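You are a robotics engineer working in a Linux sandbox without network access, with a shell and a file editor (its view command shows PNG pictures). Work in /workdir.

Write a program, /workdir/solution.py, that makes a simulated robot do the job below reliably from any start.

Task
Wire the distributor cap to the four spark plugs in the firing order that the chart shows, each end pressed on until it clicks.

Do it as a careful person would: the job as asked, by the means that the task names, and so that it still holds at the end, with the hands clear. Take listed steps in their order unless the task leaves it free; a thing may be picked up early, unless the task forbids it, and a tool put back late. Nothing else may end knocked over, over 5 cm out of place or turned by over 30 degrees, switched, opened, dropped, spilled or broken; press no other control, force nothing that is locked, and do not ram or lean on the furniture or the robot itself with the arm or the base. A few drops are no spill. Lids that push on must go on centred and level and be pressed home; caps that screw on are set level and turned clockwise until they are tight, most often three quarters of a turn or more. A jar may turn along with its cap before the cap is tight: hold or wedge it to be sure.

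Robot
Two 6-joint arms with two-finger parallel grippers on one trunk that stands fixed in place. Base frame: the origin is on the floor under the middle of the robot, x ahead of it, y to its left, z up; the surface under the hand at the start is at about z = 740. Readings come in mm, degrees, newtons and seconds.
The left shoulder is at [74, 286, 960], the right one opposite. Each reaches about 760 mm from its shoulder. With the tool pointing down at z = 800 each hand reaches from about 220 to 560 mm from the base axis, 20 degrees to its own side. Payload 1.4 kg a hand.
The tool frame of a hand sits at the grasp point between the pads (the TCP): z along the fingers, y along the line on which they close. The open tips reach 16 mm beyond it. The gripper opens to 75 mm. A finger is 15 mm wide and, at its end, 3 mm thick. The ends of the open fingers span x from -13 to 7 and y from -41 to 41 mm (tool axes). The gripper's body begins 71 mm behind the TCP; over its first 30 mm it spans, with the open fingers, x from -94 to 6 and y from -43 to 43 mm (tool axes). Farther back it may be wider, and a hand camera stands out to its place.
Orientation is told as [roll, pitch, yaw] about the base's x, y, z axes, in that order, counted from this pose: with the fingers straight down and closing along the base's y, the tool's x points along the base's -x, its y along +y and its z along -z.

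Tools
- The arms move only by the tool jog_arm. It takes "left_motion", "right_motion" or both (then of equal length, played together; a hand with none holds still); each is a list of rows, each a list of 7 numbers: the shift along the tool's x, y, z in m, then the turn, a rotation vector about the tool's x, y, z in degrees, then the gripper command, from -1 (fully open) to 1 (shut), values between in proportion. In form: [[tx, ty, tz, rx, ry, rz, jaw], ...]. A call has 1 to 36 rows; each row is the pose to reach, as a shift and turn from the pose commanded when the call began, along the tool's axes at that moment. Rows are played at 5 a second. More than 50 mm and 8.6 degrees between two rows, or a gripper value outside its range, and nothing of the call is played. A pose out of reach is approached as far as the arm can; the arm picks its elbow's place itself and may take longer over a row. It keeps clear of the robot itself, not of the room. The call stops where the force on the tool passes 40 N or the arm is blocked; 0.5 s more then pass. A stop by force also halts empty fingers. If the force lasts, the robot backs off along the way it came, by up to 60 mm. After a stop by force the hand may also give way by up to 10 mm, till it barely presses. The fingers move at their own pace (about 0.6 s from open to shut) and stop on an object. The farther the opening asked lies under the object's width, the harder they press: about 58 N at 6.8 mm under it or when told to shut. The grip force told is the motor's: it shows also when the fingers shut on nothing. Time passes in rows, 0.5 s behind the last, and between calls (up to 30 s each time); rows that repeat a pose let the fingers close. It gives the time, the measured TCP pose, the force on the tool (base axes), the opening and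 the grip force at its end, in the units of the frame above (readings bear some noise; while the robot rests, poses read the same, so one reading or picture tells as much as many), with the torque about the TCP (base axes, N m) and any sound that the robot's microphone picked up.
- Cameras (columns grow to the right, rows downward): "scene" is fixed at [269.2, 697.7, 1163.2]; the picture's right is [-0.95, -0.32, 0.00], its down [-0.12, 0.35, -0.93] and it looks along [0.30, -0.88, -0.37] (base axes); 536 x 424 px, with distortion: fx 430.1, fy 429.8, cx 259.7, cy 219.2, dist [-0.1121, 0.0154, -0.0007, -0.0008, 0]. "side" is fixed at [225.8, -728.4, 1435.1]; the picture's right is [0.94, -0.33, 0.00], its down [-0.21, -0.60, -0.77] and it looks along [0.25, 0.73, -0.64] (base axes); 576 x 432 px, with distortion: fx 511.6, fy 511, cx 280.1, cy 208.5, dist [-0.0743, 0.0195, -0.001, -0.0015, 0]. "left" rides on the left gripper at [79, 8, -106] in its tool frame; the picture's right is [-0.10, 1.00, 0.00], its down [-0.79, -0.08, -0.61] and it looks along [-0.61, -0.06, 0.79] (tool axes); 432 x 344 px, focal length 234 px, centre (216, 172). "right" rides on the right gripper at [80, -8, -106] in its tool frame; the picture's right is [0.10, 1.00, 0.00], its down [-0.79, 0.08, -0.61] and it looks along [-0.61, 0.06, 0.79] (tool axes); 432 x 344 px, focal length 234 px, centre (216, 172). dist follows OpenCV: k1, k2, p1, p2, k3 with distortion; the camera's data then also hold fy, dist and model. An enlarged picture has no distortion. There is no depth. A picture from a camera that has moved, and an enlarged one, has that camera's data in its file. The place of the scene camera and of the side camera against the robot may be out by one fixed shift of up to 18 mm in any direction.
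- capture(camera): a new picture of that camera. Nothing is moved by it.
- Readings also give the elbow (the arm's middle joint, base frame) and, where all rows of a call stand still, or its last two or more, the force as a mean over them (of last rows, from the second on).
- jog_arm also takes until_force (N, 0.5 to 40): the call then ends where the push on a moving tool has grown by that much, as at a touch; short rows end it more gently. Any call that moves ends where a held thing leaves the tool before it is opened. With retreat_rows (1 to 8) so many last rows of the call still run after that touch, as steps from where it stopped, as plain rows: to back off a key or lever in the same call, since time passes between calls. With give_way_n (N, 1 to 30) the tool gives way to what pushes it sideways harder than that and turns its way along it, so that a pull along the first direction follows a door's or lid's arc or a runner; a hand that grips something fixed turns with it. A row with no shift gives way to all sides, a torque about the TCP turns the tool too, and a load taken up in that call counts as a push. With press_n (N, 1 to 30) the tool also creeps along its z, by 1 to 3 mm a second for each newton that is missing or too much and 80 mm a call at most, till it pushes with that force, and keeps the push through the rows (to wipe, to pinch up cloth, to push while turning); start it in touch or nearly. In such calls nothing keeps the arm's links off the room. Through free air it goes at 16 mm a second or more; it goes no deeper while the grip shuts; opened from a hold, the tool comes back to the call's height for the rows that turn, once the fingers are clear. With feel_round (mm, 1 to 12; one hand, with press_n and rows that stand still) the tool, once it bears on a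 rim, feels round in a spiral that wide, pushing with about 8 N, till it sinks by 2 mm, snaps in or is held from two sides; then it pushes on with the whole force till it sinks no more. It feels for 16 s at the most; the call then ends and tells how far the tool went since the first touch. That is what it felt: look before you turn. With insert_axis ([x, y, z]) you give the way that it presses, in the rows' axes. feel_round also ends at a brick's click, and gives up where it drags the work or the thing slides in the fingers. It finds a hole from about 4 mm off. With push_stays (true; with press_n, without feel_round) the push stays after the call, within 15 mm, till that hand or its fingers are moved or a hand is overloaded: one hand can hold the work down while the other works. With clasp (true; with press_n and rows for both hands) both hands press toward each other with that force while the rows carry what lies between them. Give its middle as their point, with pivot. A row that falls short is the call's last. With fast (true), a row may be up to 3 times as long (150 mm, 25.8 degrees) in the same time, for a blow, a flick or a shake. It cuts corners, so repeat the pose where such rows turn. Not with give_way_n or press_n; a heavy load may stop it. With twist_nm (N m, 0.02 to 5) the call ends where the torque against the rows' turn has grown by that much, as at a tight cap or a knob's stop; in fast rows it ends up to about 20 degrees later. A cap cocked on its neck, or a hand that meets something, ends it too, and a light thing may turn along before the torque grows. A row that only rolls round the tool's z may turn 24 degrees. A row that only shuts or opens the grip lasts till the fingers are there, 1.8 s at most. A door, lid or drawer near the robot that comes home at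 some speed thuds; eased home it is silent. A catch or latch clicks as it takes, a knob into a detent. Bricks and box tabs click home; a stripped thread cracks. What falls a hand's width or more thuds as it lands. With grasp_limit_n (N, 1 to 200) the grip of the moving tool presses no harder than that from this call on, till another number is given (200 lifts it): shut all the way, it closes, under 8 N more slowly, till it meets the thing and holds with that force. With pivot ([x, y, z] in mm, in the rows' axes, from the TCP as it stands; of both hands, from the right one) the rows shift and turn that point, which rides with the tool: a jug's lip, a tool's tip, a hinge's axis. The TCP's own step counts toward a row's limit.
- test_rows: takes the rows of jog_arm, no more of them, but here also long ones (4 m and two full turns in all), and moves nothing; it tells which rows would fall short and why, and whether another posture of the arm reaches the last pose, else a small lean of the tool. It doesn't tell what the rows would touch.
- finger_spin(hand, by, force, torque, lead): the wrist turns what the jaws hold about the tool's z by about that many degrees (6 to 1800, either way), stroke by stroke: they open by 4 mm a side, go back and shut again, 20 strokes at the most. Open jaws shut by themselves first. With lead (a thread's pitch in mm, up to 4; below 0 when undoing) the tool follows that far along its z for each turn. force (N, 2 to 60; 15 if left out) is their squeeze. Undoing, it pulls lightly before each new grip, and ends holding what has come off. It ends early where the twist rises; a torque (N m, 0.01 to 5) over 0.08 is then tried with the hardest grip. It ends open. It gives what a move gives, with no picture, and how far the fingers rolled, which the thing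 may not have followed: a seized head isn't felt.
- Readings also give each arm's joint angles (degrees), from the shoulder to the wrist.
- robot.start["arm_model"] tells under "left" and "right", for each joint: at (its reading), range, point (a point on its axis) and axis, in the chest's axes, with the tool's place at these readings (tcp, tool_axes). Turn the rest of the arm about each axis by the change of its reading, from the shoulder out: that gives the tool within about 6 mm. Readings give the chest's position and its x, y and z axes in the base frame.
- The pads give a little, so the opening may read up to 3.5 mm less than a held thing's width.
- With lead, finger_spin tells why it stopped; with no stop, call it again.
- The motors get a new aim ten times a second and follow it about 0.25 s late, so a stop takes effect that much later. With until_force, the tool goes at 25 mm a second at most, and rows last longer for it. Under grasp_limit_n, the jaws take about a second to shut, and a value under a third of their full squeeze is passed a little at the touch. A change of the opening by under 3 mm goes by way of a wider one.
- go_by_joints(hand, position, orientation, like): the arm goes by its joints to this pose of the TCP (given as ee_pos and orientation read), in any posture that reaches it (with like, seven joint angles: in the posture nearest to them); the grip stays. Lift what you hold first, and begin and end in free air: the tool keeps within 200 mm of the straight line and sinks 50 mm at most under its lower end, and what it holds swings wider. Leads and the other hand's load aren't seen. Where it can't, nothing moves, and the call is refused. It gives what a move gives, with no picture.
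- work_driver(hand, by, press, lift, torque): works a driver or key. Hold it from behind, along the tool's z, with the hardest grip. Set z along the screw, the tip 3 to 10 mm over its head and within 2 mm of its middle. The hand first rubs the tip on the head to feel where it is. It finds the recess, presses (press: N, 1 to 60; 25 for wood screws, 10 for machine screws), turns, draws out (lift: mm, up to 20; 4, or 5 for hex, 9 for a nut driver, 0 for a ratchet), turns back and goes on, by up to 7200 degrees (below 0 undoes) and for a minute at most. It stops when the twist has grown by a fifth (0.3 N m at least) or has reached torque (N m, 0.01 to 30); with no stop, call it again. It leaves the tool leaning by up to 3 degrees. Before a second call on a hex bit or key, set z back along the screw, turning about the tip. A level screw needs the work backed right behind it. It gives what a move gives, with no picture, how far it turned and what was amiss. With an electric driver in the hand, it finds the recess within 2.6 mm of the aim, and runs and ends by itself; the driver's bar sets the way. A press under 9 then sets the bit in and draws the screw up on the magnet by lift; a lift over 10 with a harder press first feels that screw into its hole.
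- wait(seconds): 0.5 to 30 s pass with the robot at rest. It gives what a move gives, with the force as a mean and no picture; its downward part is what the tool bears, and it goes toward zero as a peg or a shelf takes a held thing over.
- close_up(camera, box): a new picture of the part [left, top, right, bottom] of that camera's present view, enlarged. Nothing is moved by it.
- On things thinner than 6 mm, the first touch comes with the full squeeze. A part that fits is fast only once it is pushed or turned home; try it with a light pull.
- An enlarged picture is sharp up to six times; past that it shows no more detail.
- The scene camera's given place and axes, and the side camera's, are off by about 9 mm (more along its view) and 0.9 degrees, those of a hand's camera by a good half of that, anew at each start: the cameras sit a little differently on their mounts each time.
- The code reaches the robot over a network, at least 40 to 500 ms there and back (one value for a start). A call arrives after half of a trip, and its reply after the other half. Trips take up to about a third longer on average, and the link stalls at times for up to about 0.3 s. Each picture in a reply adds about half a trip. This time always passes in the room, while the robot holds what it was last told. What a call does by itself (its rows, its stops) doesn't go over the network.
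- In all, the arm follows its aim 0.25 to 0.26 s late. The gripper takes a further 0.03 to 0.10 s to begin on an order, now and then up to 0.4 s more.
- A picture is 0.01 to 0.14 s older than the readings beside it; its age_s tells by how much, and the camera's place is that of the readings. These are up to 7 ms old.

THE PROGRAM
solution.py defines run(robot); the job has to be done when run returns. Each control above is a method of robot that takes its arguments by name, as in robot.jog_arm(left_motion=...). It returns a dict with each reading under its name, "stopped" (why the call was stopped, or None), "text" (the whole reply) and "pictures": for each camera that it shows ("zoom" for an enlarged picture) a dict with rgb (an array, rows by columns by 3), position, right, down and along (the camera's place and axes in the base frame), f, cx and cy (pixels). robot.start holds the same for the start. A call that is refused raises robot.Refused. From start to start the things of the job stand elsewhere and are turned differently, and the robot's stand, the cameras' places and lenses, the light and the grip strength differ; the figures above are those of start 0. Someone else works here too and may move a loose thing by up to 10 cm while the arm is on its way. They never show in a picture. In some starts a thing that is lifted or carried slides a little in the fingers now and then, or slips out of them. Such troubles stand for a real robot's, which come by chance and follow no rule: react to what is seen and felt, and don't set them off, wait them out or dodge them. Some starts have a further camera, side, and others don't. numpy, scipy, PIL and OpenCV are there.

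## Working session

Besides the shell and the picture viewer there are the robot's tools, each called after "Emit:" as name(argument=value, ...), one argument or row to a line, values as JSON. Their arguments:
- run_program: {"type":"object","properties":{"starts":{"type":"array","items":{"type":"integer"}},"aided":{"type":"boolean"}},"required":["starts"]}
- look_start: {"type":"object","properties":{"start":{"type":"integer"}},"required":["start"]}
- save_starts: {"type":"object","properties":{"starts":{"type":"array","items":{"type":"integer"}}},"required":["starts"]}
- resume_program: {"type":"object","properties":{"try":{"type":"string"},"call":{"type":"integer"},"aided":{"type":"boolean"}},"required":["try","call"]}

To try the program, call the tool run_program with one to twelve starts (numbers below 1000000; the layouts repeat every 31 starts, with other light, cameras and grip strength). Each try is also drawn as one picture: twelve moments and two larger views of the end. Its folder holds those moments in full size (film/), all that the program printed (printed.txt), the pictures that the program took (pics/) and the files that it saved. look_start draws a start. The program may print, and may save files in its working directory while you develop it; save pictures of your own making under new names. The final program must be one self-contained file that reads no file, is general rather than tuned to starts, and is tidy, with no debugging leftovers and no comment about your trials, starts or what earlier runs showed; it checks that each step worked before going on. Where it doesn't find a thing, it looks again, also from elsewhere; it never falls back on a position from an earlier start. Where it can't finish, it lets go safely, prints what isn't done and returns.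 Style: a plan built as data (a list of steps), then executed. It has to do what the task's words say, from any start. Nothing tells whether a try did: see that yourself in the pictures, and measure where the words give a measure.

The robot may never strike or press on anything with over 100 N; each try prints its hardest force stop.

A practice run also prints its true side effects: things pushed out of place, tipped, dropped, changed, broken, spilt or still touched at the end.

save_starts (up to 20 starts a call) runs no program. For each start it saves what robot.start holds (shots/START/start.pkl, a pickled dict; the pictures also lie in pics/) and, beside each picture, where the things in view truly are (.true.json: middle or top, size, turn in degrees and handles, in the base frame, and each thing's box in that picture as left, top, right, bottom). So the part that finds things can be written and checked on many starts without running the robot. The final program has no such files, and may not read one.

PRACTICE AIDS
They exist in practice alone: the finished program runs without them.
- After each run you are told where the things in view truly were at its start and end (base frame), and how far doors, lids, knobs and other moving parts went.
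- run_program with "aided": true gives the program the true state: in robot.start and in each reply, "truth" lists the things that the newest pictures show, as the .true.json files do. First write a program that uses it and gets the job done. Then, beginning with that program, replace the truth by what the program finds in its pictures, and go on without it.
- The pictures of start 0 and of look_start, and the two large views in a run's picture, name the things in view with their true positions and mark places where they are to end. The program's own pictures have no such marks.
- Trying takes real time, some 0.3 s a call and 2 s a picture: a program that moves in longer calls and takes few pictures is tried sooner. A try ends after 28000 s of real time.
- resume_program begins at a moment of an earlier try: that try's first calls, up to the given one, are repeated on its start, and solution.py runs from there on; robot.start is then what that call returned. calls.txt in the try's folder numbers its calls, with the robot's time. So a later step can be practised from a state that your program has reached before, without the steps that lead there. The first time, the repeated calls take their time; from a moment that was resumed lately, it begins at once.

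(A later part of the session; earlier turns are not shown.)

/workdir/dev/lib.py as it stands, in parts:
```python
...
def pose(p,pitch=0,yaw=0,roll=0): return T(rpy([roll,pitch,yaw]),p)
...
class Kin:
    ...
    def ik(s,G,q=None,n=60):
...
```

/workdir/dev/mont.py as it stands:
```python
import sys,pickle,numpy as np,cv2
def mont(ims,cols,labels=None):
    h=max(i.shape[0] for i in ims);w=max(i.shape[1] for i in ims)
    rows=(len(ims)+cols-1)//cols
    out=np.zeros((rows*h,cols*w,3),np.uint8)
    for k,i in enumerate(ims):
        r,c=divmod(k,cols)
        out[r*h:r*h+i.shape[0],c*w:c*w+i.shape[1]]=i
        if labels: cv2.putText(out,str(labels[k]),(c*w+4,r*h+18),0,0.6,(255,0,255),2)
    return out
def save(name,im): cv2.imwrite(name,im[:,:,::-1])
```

```bash
cd /workdir; cat dev/bm.py; cat dev/par.json; cat dev/t5.py; cat dev/t6.py; cat solution.py
```

```text
from core import *
import os,json
PAR=dict(s=52,px=-135,hp=80,t=23.2,ht=131,f=-174,bk=118,w=125,ph=6,rf=-170,rb=-120,rw=106,rh=23,
 rt1=7,rt0=8,hc=109.5,rc=40,rcs=37,hcs=104,rcs2=39.3,hcs2=107.5,rcb=41,rband=43.2,hb0=74,hb1=82,hb2=85,rcol=9.3,hcol=118.5,hcol0=110,
 rins=5.5,hins=72,hhex=40,rterm=2.8,cx=80,cy=-78,cr=23,ch=66,rg=40,hg=60,bw=26,bh=34,lf=-169.5,lb=-149,lw=100,rins1=5.1,rins2=4,hins1=70)
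if os.path.exists('/workdir/dev/par.json'):PAR.update(json.load(open('/workdir/dev/par.json')))
def board(m):
    T=[]
    for k in range(4):
        xy=(m['px'],(1.5-k)*m['s'])
        T+=[('plain',xy,[(m['rh'],9.5),(m['hhex'],9)]),('white',xy,[(m['hhex'],m['rins']),(m['hins1'],m['rins1']),(m['hins'],m['rins2'])]),('metal',xy,[(m['hins'],m['rterm']),(m['hp'],m['rterm'])])]
    for a in(-1,1):
        for b in(-1,1): T.append(('red',(a*m['t'],b*m['t']),[(m['hc']-2,m['rt0']),(m['ht'],m['rt1'])]))
    T.append(('white',(-m['t'],-m['t']),[(m['hcol0'],m['rcol']),(m['hcol'],m['rcol'])]))
    T.append(('red',(0,0),[(m['hb0'],m['rband']),(m['hb1'],m['rband']),(m['hb2'],m['rcb']),(m['hcs'],m['rc']),(m['hcs2'],m['rcs2']),(m['hc'],m['rcs'])]))
    T.append(('plain',(0,0),[(m['bh'],13),(50,13),(m['hg'],m['rg']),(m['hb0'],m['rg'])]))
    T.append(('plain',(0,0),[(m['hc'],7),(m['hc']+10,7)]))
    T.append(('black',(m['cx'],m['cy']),[(m['ph'],m['cr']),(m['ch'],m['cr'])]))
    B=[('blue',(m['f'],-m['w'],0),(m['bk'],m['w'],m['ph'])),('plain',(m['rf'],-m['rw'],m['ph']),(m['rb'],m['rw'],m['rh'])),('plain',(-m['bw'],-m['bw'],m['ph']),(m['bw'],m['bw'],m['bh'])),
       ('white',(m['lf'],-m['lw'],m['rh']),(m['lb'],m['lw'],m['rh']+0.1))]
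    return Shape(T,B)
def draw(view,shape,pose,sc=2,reach=3):
    im=cv2.resize(np.clip(view.rgb,0,255).astype(np.uint8),None,fx=sc,fy=sc,interpolation=cv2.INTER_CUBIC)
    return overlay(im,view,shape,pose,sc,reach)
def overlay(im,view,shape,pose,sc,reach=3):
    p,n,k=shape.outline(view,pose)
    if len(p):
        w=place(pose,p);o,wt=match_edges(view,w,n,shape.colours[k],reach)
        for u,a,b in zip(view.project(w),o,wt):
            cv2.circle(im,tuple(int(round(x*4)) for x in (u+.5)*sc-.5),4,(0,255,0) if b>.5 and abs(a)<1.2 else (255,0,255),-1,shift=2)
    return im

TABLE=740.
def board_probes():
    x,y=np.meshgrid(np.arange(-110,110,20),np.arange(-110,111,20))
    plate=np.c_[x.ravel(),y.ravel(),np.full(x.size,6)]
    t=np.linspace(0,1,14)[:,None]
    ring=np.array([[-186,-137,0],[127,-137,0],[127,137,0],[-186,137,0],[-186,-137,0]])
    around=np.concatenate([a+t*(b-a) for a,b in zip(ring,ring[1:])])
    label=np.c_[np.full(12,-158),np.linspace(-95,95,12),np.full(12,23)]
    cap=np.array([(a,b,z) for a in(-22,0,22) for b in (-22,0,22) for z in (92,102)])
    return [('blue',plate,1.0),('blue',around,-1.0),('white',label,0.4),('red',cap,0.5)]
def board_score(view,poses):
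    total=0
    for colour,points,weight in board_probes():
        m=cv2.GaussianBlur(likeness(view.rgb,colour),(0,0),1.5)
        px=view.project(np.einsum('nij,pj->npi',poses[:,:3,:3],points)+poses[:,None,:3,3])
        ij=np.clip(px,0,view.size-1).round().astype(int)
        total=total+weight*(m[ij[...,1],ij[...,0]]*view.shows(px)).mean(1)
    return total
def find_board(views):
    best=np.array([500.,-80,0])
    for span,st in (((200,250,32),(20,20,8)),((20,20,8),(5,5,2))):
        g=best+np.stack(np.meshgrid(*[np.arange(-a,a+1,b) for a,b in zip(span,st)]),-1).reshape(-1,3)
        poses=np.array([frame(turn([0,0,a]),[x,y,TABLE]) for x,y,a in g])
        sc=sum(board_score(v,poses) for v in views)
        best=g[sc.argmax()]
    return poses[sc.argmax()],sc.max()
def aim(view,B,span=6):
    g=np.stack(np.meshgrid(*[np.arange(-span,span+.1,span/4)]*3),-1).reshape(-1,3)
    poses=np.array([view.pose@frame(turn(a))@inverse(view.pose)@B for a in g])
    return poses[(board_score(view,poses)-0.001*(g**2).sum(1)).argmax()]
{"s": 52, "px": -135.26259163280366, "hp": 79.90617848519159, "t": 22.99351228447585, "ht": 130.62262382813145, "f": -174.84233587006145, "bk": 114.9736132296803, "w": 124.63835884836988, "ph": 6, "rf": -170, "rb": -120, "rw": 106, "rh": 24.27893608269647, "rt1": 7.211071932684597, "rt0": 8.152112142423015, "hc": 108.1094170469233, "rc": 39.41630769735332, "rcs": 35.050585339398665, "hcs": 104, "rcs2": 36.13568088160831, "hcs2": 107.5, "rcb": 40.197771127801175, "rband": 42.645686964264634, "hb0": 74.72859674168205, "hb1": 81.94953377409335, "hb2": 85, "rcol": 9.276842248587933, "hcol": 118.07887606469586, "hcol0": 110.35421957964957, "rins": 5.756553702085613, "hins": 71.78099687495254, "hhex": 39.583782321723035, "rterm": 2.554692661927385, "cx": 80.97349432445871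, "cy": -74.96607850131915, "cr": 25.270691945069714, "ch": 60.46846204777205, "rg": 40, "hg": 60, "bw": 26, "bh": 34, "lf": -170.85999578495148, "lb": -150.0903497782962, "lw": 103.65621846464688, "rins1": 4.962854133725483, "rins2": 4.383808829536369, "hins1": 70}import sys,json,time,glob;sys.path.insert(0,'/workdir/dev')
from refine import *
from mont import *
import lib
from scipy.optimize import least_squares
np.set_printoptions(suppress=True,precision=1,linewidth=200)
data=pickle.load(open('/workdir/dev/cal.pkl','rb'))
S=board(PAR)
for d in data:
    d['V']=[View(p) for p in d['pics']];d['C']=d['V'][0].pose
    k=lib.Kin(d['model']);M,P,A=k.fk(d['q'],True);d['P'],d['A']=P,A
    hand=M[:3,3]-M[:3,2]*110-M[:3,0]*40
    ms=[(P[2],1.2,2),((P[2]+P[3])/2,.5,3),(P[3],.4,3),(P[4],.4,4),(hand,.9,6)]
    d['tau']=np.array([sum(m*9.81e-3*A[i]@np.cross(c-P[i],[0,0,-1]) for c,m,j in ms if j>i) for i in range(6)])
    d['fkerr']=step_of(inverse(M)@lib.read(d['r'],d['h']))
print('fk err',np.abs([d['fkerr'] for d in data]).max(0))
def pred(d,x,comp):
    C=d['C']@nudge(x[6:12]);dq=x[:6]+comp*d['tau']
    for i in range(5,-1,-1):
        R=turn(d['A'][i]*dq[i]);C=frame(R,d['P'][i]-R@d['P'][i])@C
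    return C
def meas(d):
    G,s,H=fit(S,d['G'],d['V'],[10,10,10,3,3,3],[2],inverse(d['G'])@d['C'])
    d['cam']=inverse(G)@d['C'];d['H']=H;d['s']=s
for d in data:meas(d)
runs=sorted({d['run'] for d in data})
def unpack(x,d):
    i=runs.index(d['run']);y=x[i*39:(i+1)*39];j=3+18*(d['h']=='left')
    return frame(turn([0,0,y[2]]),d['B'][:3,3]+[y[0],y[1],0]),y[j:j+12],y[j+12:j+18]
def err(x,d):
    B,a,c=unpack(x,d);return step_of(inverse(pred(d,a,c))@B@d['cam'])
pr=np.tile(np.r_[15,15,.01,np.tile([3,3,3,3,3,3,5,5,5,.7,.7,.7,.001,.5,.5,1,1,1],2)],len(runs))
x=np.zeros(len(pr))
for it in range(3):
    good=[d for d in data if d['s']>(.56 if it==0 else .45)]
    for ri in range(len(runs)):
        g=[d for d in good if d['run']==runs[ri]];sl=slice(ri*39,ri*39+39)
        def res(y):
            z=x.copy();z[sl]=y
            return np.r_[np.concatenate([err(z,d)/[1,1,1,.3,.3,.3] for d in g]),y/pr[sl]]
        x[sl]=least_squares(res,x[sl],loss='soft_l1',max_nfev=12).x
    for d in data:
        B,a,c=unpack(x,d);G0=d['C']@inverse(pred(d,a,c))@B;pv=inverse(G0)@d['C'];sp=[3,3,3,1,1,1]
        G=search(S,G0,d['V'][:1],sp,[5,4,3,2,2],pv);G,s,_=fit(S,G0,d['V'][:1],sp,[4,3,2],pv,G);G,s,_=fit(S,G0,d['V'],[6,6,6,2,2,2],[5,3,2,2],pv,G)
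        if s>d['s']-.01:d['G']=G;meas(d)
    print(it,len(good),np.mean([d['s'] for d in data]))
np.set_printoptions(precision=2)
for ri in range(len(runs)):
    y=x[ri*39:ri*39+39];B=[d for d in data if d['run']==runs[ri]][0]['B'];print(runs[ri][-8:],B[:2,3]+y[:2]);print(y[3:21]);print(y[21:])
np.set_printoptions(precision=1)
for d in data[:54]:print(d['h'][0],round(d['s'],2),err(x,d),d['q'].round(),d['tau'])
E=np.array([err(x,d) for d in data if d['s']>.45]);print(len(E),np.sqrt((E**2).mean(0)).round(2))
for d in data:del d['V']
pickle.dump(data,open('/workdir/dev/cal.pkl','wb'))
import sys,json,time,glob;sys.path.insert(0,'/workdir/dev')
from bm import *
from mont import *
import lib
np.set_printoptions(suppress=True,precision=1,linewidth=200)
class Tracing:
    colours=np.array(['black'])
    def __init__(s,line):
        s.line=np.array(line,float)
    def outline(s,view,pose,spacing=3):
        P=[];N=[]
        for side in (1,-1):
            L=s.line*[1,side,1];px=view.project(place(pose,L))
            for a,b,u,v in zip(L,L[1:],px,px[1:]):
                n=max(1,int(np.linalg.norm(v-u)/spacing));t=(np.arange(n)[:,None]+.5)/n
                P.append(a+t*(b-a));N.append(np.tile(side*unit(v-u)@np.array([[0,-1],[1,0]]),(n,1)))
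        P,N=np.concatenate(P),np.concatenate(N)
        return P,N,np.zeros(len(P),int)
D=[]
for i in range(31):
    d=pickle.load(open(f'/workdir/shots/{i}/start.pkl','rb'))
    for h in ('left','right'):
        v=View(d['pictures'][h]);v.pose=inverse(lib.read(d,h))@v.pose
        v.pose[:3,3]=[79.5,8 if h=='left' else -8,-106.5];D.append(dict(v=v,G=np.eye(4),h=h))
# inner edge from the back to the tip, then outer edge
line=np.array([[-55,37.5,-30],[-32,37.5,-8],[-13,37.5,14],[5,37.5,16],[6,40,16],[6,43,5],[6,47,-8],[6,53,-22],[6,60,-36],[6,67,-50]],float)
def inits():
    for d in D:
        T=Tracing(line);G=search(T,np.eye(4),[d['v']],[5,5,5,.3,.3,.3],[10,8,6,4,3,2,2],d['v'].pose)
        d['G'],d['s'],_=fit(T,np.eye(4),[d['v']],[5,5,5,.3,.3,.3],[6,4,3],d['v'].pose,G)
inits()
for it,reach in enumerate([8,8,6,6,4,4,3,3,2,2,2,2]):
    if it in(3,6):inits()
    T=Tracing(line);obs=[]
    for d in D:
        d['G'],d['s'],_=fit(T,np.eye(4),[d['v']],[5,5,5,.3,.3,.3],[reach,max(2,reach-2)],d['v'].pose,d['G'])
    m=np.mean([step_of(d['G']) for d in D],0)
    H=np.zeros((30,30));g=np.zeros(30)
    for d in D:
        v=d['v'];p,n,k=T.outline(v,d['G']);w=place(d['G'],p);o,wt=match_edges(v,w,n,T.colours[k],reach);goal=(v.project(w)*n).sum(1)+o
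        d['G']=d['G']@inverse(nudge(m));u=v.project(place(d['G'],p));r=goal-(u*n).sum(1);wt=wt/(1+(o/(.5*reach))**2)**2
        sg=np.sign(p[:,1]);pp=p*np.c_[np.ones(len(p)),sg,np.ones(len(p))]
        a,b=line[:-1],line[1:];t=np.clip(((pp[:,None]-a)*(b-a)).sum(-1)/((b-a)**2).sum(-1),0,1);seg=np.linalg.norm(a+t[...,None]*(b-a)-pp[:,None],axis=-1).argmin(1);t=t[np.arange(len(p)),seg]
        J=np.zeros((len(p),10,3))
        for ax in range(3):
            e=np.eye(3)[ax]*.01*(sg[:,None] if ax==1 else 1);s=((v.project(place(d['G'],p+e))-u)*n).sum(1)/.01
            J[np.arange(len(p)),seg,ax]+=s*(1-t);J[np.arange(len(p)),seg+1,ax]+=s*t
        J=J.reshape(-1,30);H+=J.T@(J*wt[:,None]);g+=J.T@(wt*r)
    pr=np.ones((10,3))*1.0;pr[:4,1]=1e6;pr[3:,2]=1e6;pr[5:,0]=30
    line+=np.linalg.solve(H+np.diag(pr.ravel()),g).reshape(10,3)
    print(reach,np.mean([d['s'] for d in D]).round(3),m)
print(line.round(1).tolist());print(np.std([step_of(d['G']) for d in D],0),np.sort([d['s'] for d in D]).round(2)[:12]*100)
T=Tracing(line);I=list(np.argsort([d['s'] for d in D])[[0,1,2,10,30,60]])
save('/workdir/view/a.png',mont([draw(D[i]['v'],T,D[i]['G'],2)[220:520,120:740] for i in I],3,I))
import sys; sys.path.insert(0,'/workdir/dev')
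from lib import *
import bm
np.set_printoptions(suppress=True,precision=1,linewidth=200)
def run(robot):
    b=Bot(robot)
    try: main(b)
    finally: b.save()
def zat(b,c,p,X,z):
    u=proj(p,X);w=216/z;h=172/z
    u=np.clip(u,[w,h],[432-w,344-h])
    return b.zoom(c,[u[0]-w,u[1]-h,u[0]+w,u[1]+h])
def main(b):
    P=b.r.start['pictures']
    B,_=bm.find_board([bm.View(P[c]) for c in ('scene','side')]);c=B[:3,3]*[1,1,0];print(c)
    b.go('left',pose([280,300,1010]));b.go('right',pose([280,-300,1010]))
    for h,s in (('right',1),('left',-1)):
        L=[([-170,-s*120,970],-5,0,0),([-140,-s*30,930],0,0,0),([-150,-s*100,930],0,s*45,0),([-150,-s*60,950],-10,-s*25,0),([-130,-s*170,860],10,0,0),([-130,-s*170,830],10,s*50,0),
           ([-135,-s*78,960],-55,s*30,0),([-135,-s*78,875],-55,s*30,1),([-135,-s*26,875],-55,s*15,1),([-135,-s*26,875],-55,s*50,1),([-135,-s*26,950],-55,s*50,0),([-23,-s*23,930],-55,s*40,1),([-23,-s*23,925],-55,s*75,1),([23,-s*23,925],-55,s*60,1),([-100,-s*50,1050],-40,s*70,0)]
        for p,pi,ya,z in L:
            G=pose(c+p,pi,ya);q,e=b.kin[h].ik(G)
            if e>1: print('skip',p,pi,ya,q);continue
            b.go(h,G,hold=1);pic=b.cap(h)
            if z: zat(b,h,pic,c+p+[0,0,-75],1.8)
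        b.go(h,pose([280,-s*300,1010]))
```

View /workdir/start0/pics/000_side.png

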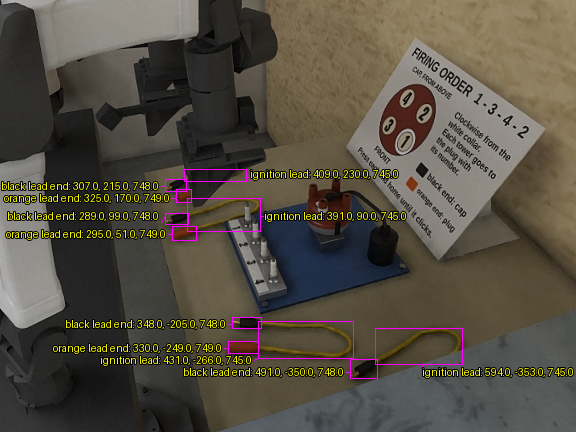

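View /workdir/start0/pics/000_scene.png

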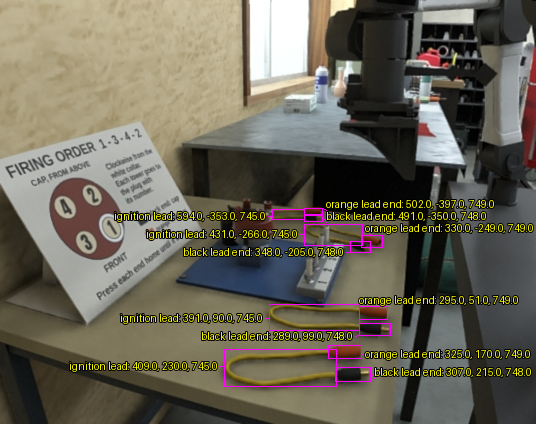

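```bash
cd /workdir; cat dev/mont.py dev/show.py; ls shots/0 shots/0/pics runs/006_start0 runs/006_start0/pics | head -80; cat shots/0/pics/*right*.true.json | head -c 2500; python3 -c "
import pickle
d=pickle.load(open('shots/0/start.pkl','rb'))
print(d.keys()); print(d['arm_model'])"
```

```text
import sys,pickle,numpy as np,cv2
def mont(ims,cols,labels=None):
    h=max(i.shape[0] for i in ims);w=max(i.shape[1] for i in ims)
    rows=(len(ims)+cols-1)//cols
    out=np.zeros((rows*h,cols*w,3),np.uint8)
    for k,i in enumerate(ims):
        r,c=divmod(k,cols)
        out[r*h:r*h+i.shape[0],c*w:c*w+i.shape[1]]=i
        if labels: cv2.putText(out,str(labels[k]),(c*w+4,r*h+18),0,0.6,(255,0,255),2)
    return out
def save(name,im): cv2.imwrite(name,im[:,:,::-1])
import sys,glob;sys.path.insert(0,'/workdir/dev')
from mont import *
import os
# show.py run cols scale [call numbers or a-b]
run=sorted(glob.glob(f'/workdir/runs/{sys.argv[1]}*'))[-1];cols=int(sys.argv[2]);sc=float(sys.argv[3])
fs=sorted(glob.glob(run+'/pics/*.png'))
sel=set()
for a in sys.argv[4:]:
    if '-' in a: x,y=a.split('-');sel|=set(range(int(x),int(y)+1))
    else: sel.add(int(a))
if sel: fs=[f for f in fs if int(os.path.basename(f).split('_')[0]) in sel]
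ims=[cv2.imread(f)[:,:,::-1] for f in fs]
ims=[cv2.resize(i,(int(432*sc),int(i.shape[0]*432*sc/i.shape[1])),interpolation=cv2.INTER_AREA if 432*sc<=i.shape[1] else cv2.INTER_CUBIC) for i in ims]
save('/workdir/view/a.png',mont(ims,cols,[os.path.basename(f)[:-4] for f in fs]))
runs/006_start0:
calls.txt
film
film.png
log.pkl
pics
printed.txt
solution.py

runs/006_start0/pics:
000_left.json
000_left.png
000_right.json
000_right.png
000_scene.json
000_scene.png
000_side.json
000_side.png
003_right.json
003_right.png
004_zoom.json
004_zoom.png
005_zoom.json
005_zoom.png
006_zoom.json
006_zoom.png
008_right.json
008_right.png
010_zoom.json
010_zoom.png
011_zoom.json
011_zoom.png
012_zoom.json
012_zoom.png
014_right.json
014_right.png
015_zoom.json
015_zoom.png
016_zoom.json
016_zoom.png
017_zoom.json
017_zoom.png
020_right.json
020_right.png
021_zoom.json
021_zoom.png
022_zoom.json
022_zoom.png
023_zoom.json
023_zoom.png
026_right.json
026_right.png
027_zoom.json
027_zoom.png
028_zoom.json
028_zoom.png
029_zoom.json
029_zoom.png
032_zoom.json
032_zoom.png
034_zoom.json
034_zoom.png
035_right.json
035_right.png

shots/0:
pics
start.pkl

shots/0/pics:
000_left.json
000_left.png
000_left.true.json
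000_right.json
000_right.png
000_right.true.json
000_scene.json
000_scene.png
000_scene.true.json
000_side.json
{"time_s": 0.0, "things": [{"name": "ignition lead", "centre": [409.0, 230.0, 745.0], "corners": [[475.0, 235.0, 744.0], [464.0, 265.0, 744.0], [327.0, 223.0, 749.0], [345.0, 178.0, 749.0]], "top_z": 749.0, "box": [404, 92, 432, 160]}, {"name": "black lead end", "centre": [307.0, 215.0, 748.0], "size": [17.0, 17.0, 47.0], "yaw": -68.0, "tilt": 90, "foot_top_z": [740.0, 757.0]}, {"name": "orange lead end", "centre": [325.0, 170.0, 749.0], "size": [18.0, 18.0, 46.0], "yaw": -68.0, "tilt": 90, "foot_top_z": [740.0, 758.0], "box": [416, 59, 432, 93]}, {"name": "ignition lead", "centre": [391.0, 90.0, 745.0], "corners": [[462.0, 88.0, 743.0], [453.0, 112.0, 744.0], [310.0, 101.0, 749.0], [316.0, 54.0, 749.0]], "top_z": 749.0, "box": [330, 66, 386, 150]}, {"name": "black lead end", "centre": [289.0, 99.0, 748.0], "size": [17.0, 17.0, 47.0], "yaw": -83.0, "tilt": 90, "foot_top_z": [740.0, 757.0], "box": [380, 29, 400, 67]}, {"name": "orange lead end", "centre": [295.0, 51.0, 749.0], "size": [18.0, 18.0, 46.0], "yaw": -83.0, "tilt": 90, "foot_top_z": [740.0, 758.0], "box": [346, 32, 367, 70]}, {"name": "ignition lead", "centre": [431.0, -266.0, 745.0], "corners": [[495.0, -282.0, 744.0], [368.0, -213.0, 749.0], [349.0, -257.0, 749.0], [481.0, -310.0, 744.0]], "top_z": 749.0, "box": [125, 83, 174, 153]}, {"name": "black lead end", "centre": [348.0, -205.0, 748.0], "size": [17.0, 17.0, 47.0], "yaw": -113.0, "tilt": 90, "foot_top_z": [740.0, 757.0], "box": [170, 67, 185, 98]}, {"name": "orange lead end", "centre": [330.0, -249.0, 749.0], "size": [18.0, 18.0, 46.0], "yaw": -113.0, "tilt": 90, "foot_top_z": [740.0, 758.0], "box": [140, 51, 157, 85]}, {"name": "ignition lead",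 "centre": [594.0, -353.0, 745.0], "corners": [[661.0, -359.0, 744.0], [655.0, -329.0, 744.0], [512.0, -345.0, 749.0], [522.0, -393.0, 749.0]], "top_z": 749.0, "box": [90, 164, 116, 178]}, {"name": "black lead end", "centre": [491.0, -350.0, 748.0], "size": [17.0, 17.0, 47.0], "yaw": -78.0, "tilt": 90, "foot_top_z": [740.0, 757.0], "box": [101, 143, 116, 165]}, {"name": "orange lead end", "centre": [502.0, -397.0, 749.0], "size": [18.0, 18.0, 46.0], "yaw": -78.0, "tilt": 90, "foot_top_z": [740.0, 758.0], "box": [75, 145, 94, 168]}]}dict_keys(['stopped', 'text', 'time', 'left_ee_pos', 'left_orientation', 'left_force', 'left_torque', 'left_width', 'left_gripper_force', 'left_joint angles', 'left_elbow', 'right_ee_pos', 'right_orientation', 'right_force', 'right_torque', 'right_width', 'right_gripper_force', 'right_joint angles', 'right_elbow', 'chest position', 'chest axes', 'pictures', 'arm_model'])
{'left': {'at': [44.12, 17.69, 0.0, 76.77, 85.4, 89.63, 43.88], 'range': [[-148.0, 173.0], [-88.0, 118.0], [0.0, 0.0], [2.0, 175.0], [-88.0, 88.0], [2.0, 178.0], [-118.0, 118.0]], 'point': [[60.0, 300.0, -40.9], [74.3, 286.1, 0.0], [74.3, 286.1, 0.0], [131.9, 230.2, 251.5], [310.6, 56.9, 292.3], [339.1, 29.3, 218.4], [310.7, 56.6, 183.0]], 'axis': [[0.0, 0.0, -1.0], [0.6962, 0.7179, 0.0], [0.0, 0.0, 0.0], [0.6962, 0.7179, 0.0], [0.6962, 0.7179, 0.0], [0.7179, -0.6962, 0.0026], [0.0026, 0.0064, 1.0]], 'slides': [False, False, False, False, False, False, False], 'tcp': [266.3, 55.9, 52.1], 'tool_axes': [[-1.0, 0.0043, 0.0026], [0.0042, 1.0, -0.0064], [-0.0026, -0.0064, -1.0]]}, 'right': {'at': [28.58, 11.62, 0.0, 84.52, 83.73, 89.55, 28.37], 'range': [[-148.0, 173.0], [-88.0, 118.0], [0.0, 0.0], [2.0, 175.0], [-88.0, 88.0], [2.0, 178.0], [-118.0, 118.0]], 'point': [[60.0, -300.0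, -40.9], [77.6, -290.4, 0.0], [77.6, -290.4, 0.0], [124.3, -265.0, 258.6], [343.8, -145.4, 292.0], [378.6, -126.4, 218.1], [343.9, -145.0, 182.7]], 'axis': [[0.0, 0.0, 1.0], [-0.4784, 0.8782, 0.0], [0.0, 0.0, 0.0], [-0.4784, 0.8782, 0.0], [-0.4784, 0.8782, 0.0], [-0.8782, -0.4784, -0.0021], [-0.0019, 0.0078, -1.0]], 'slides': [False, False, False, False, False, False, False], 'tcp': [299.7, -144.2, 51.8], 'tool_axes': [[-1.0, -0.0036, 0.0018], [-0.0036, 1.0, 0.0078], [-0.0019, 0.0078, -1.0]]}}
```

```bash
cd /workdir; export OMP_NUM_THREADS=1; cat > dev/t8.py <<'E'
import sys,json,glob,pickle;sys.path.insert(0,'/workdir/dev')
from lib import *
np.set_printoptions(suppress=True,precision=0,linewidth=200)
Bs=pickle.load(open('/workdir/dev/boards.pkl','rb'))
print(type(Bs), Bs[0] if not isinstance(Bs,dict) else list(Bs.items())[0])
for i in range(31):
    d=pickle.load(open(f'/workdir/shots/{i}/start.pkl','rb'))
    K={h:Kin(d['arm_model'][h]) for h in('left','right')}
    E={}
    for f in glob.glob(f'/workdir/shots/{i}/pics/*.true.json'):
        for t in json.load(open(f))['things']:
            if t['name'].startswith('black'):E[tuple(t['centre'])]=t
    out=[]
    for c,t in sorted(E.items(),key=lambda e:-e[0][1]):
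        row=[]
        for h in K:
            best=None
            for pitch in range(-20,36,5):
                q,e=K[h].ik(pose([c[0],c[1],753],pitch,t['yaw']+90))
                if e<1:best=pitch
            row.append(best)
        out.append(f"({c[0]:.0f},{c[1]:.0f},{t['yaw']+90:.0f}) L{row[0]} R{row[1]}")
    print(i,' | '.join(out))
E
python3 dev/t8.py
```

```text
<class 'dict'> (0, {'scene': (array([[  1.,  -0.,  -0., 547.],
       [  0.,   1.,   0., -64.],
       [  0.,  -0.,   1., 744.],
       [  0.,   0.,   0.,   1.]]), np.float64(0.3748637911972363)), 'side': (array([[  1.,   0.,  -0., 552.],
       [ -0.,   1.,  -0., -67.],
       [  0.,   0.,   1., 742.],
       [  0.,   0.,   0.,   1.]]), np.float64(0.7129646097008915)), 'left': (array([[  1.,  -0.,  -0., 568.],
       [  0.,   1.,  -0., -53.],
       [  0.,  -0.,   1., 750.],
       [  0.,   0.,   0.,   1.]]), np.float64(0.21856876666159383)), 'right': (array([[  1.,  -0.,   0., 525.],
       [  0.,   1.,  -0., -45.],
       [ -0.,   0.,   1., 732.],
       [  0.,   0.,   0.,   1.]]), np.float64(0.48717996499600347))})
0 (307,215,22) L35 RNone | (289,99,7) L35 R15 | (348,-205,-23) LNone R35 | (491,-350,12) LNone R15
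1 (433,232,10) L25 RNone | (251,87,17) L35 R20 | (270,-201,-3) L-15 R35 | (357,-310,-33) LNone R35
2 (437,223,7) L25 RNone | (430,136,1) L20 RNone | (316,-157,-5) L-10 R35 | (310,-317,20) LNone R35
3 (249,198,-30) L35 R35 | (404,165,17) L30 RNone | (227,-231,-13) L-20 R35 | (230,-339,-4) LNone R35
4 (414,260,20) L30 RNone | (357,146,-29) L30 R-10 | (423,-232,0) LNone R25 | (339,-343,3) LNone R35
5 (250,137,-10) L35 R25 | (380,40,-2) L20 R10 | (266,-248,-12) LNone R35 | (325,-416,-38) LNone R35
6 (444,160,26) L25 RNone | (273,27,-24) L35 R35 | (433,-343,-9) LNone R25 | (266,-436,15) LNone R35
7 (237,243,-9) L35 RNone | (342,137,-14) L35 R0 | (404,-201,-56) LNone R35 | (326,-308,8) LNone R35
8 (384,169,-7) L30 RNone | (322,-15,-4) L25 R35 | (473,-337,-17) LNone R15 | (342,-358,28) LNone R35
9 (282,249,-35) L35 RNone | (390,142,-5) L25 R-20 | (345,-235,15) LNone R35 | (291,-319,32) LNone R35
10 (455,267,-2) L20 RNone | (381,148,34) L35 R-15 | (319,-124,-25) L0 R35 | (449,-315,-4) LNone R20
11 (209,218,-16) L35 RNone | (332,153,-24) L35 R0 | (244,-225,8) LNone R35 | (372,-307,-31) LNone R35
12 (328,222,6) L35 RNone | (316,95,20) L35 R5 | (307,-130,23) L25 R35 | (476,-341,-1) LNone R15
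13 (340,257,36) L35 RNone | (303,102,-26) L35 R35 | (305,-235,-29) LNone R35 | (413,-315,10) LNone R30
14 (365,154,-16) L30 R-20 | (269,114,7) L35 R15 | (351,-221,-12) LNone R35 | (461,-335,31) LNone R25
15 (275,255,-31) L35 RNone | (355,154,35) L35 R-15 | (201,-169,9) L30 R35 | (279,-340,-27) LNone R35
16 (349,152,-32) L35 R-10 | (242,151,-2) L35 R15 | (283,-140,-16) L0 R35 | (417,-294,8) LNone R30
17 (381,244,13) L35 RNone | (497,168,8) L10 RNone | (316,-162,28) L10 R35 | (380,-325,-9) LNone R35
18 (301,160,36) L35 R-10 | (507,157,7) L5 RNone | (322,-222,5) LNone R35 | (314,-325,24) LNone R35
19 (460,247,10) L20 RNone | (499,142,46) L20 RNone | (313,-171,-20) L-10 R35 | (310,-314,-8) LNone R35
20 (427,260,10) L25 RNone | (289,125,17) L35 R5 | (409,-295,2) LNone R30 | (312,-326,-12) LNone R35
21 (259,81,-18) L35 R35 | (354,57,-5) L30 R15 | (443,-335,-4) LNone R20 | (298,-382,22) LNone R35
22 (349,255,1) L35 RNone | (274,126,31) L35 R5 | (279,-98,-5) L20 R35 | (305,-319,19) LNone R35
23 (333,127,25) L35 R-5 | (288,-26,-2) L30 R35 | (269,-317,-27) LNone R35 | (415,-427,3) LNone R25
24 (328,233,36) L35 RNone | (329,101,-18) L35 R20 | (348,-248,-25) LNone R35 | (495,-308,27) LNone R15
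25 (409,176,-6) L25 RNone | (291,41,-29) L30 R35 | (264,-262,27) LNone R35 | (372,-385,21) LNone R35
26 (429,145,26) L30 RNone | (325,136,-9) L35 R0 | (474,-228,-9) LNone R15 | (397,-301,23) LNone R35
27 (421,134,-2) L20 RNone | (325,118,7) L35 R0 | (387,-223,13) LNone R30 | (323,-279,-17) LNone R35
28 (431,228,-6) L25 RNone | (359,137,11) L35 R-10 | (308,-155,23) L10 R35 | (357,-267,15) LNone R35
29 (303,138,-19) L35 R20 | (278,15,-8) L35 R35 | (274,-244,3) LNone R35 | (313,-386,15) LNone R35
30 (424,257,-5) L25 RNone | (295,40,21) L35 R20 | (307,-90,-20) L10 R35 | (348,-307,34) LNone R35
```

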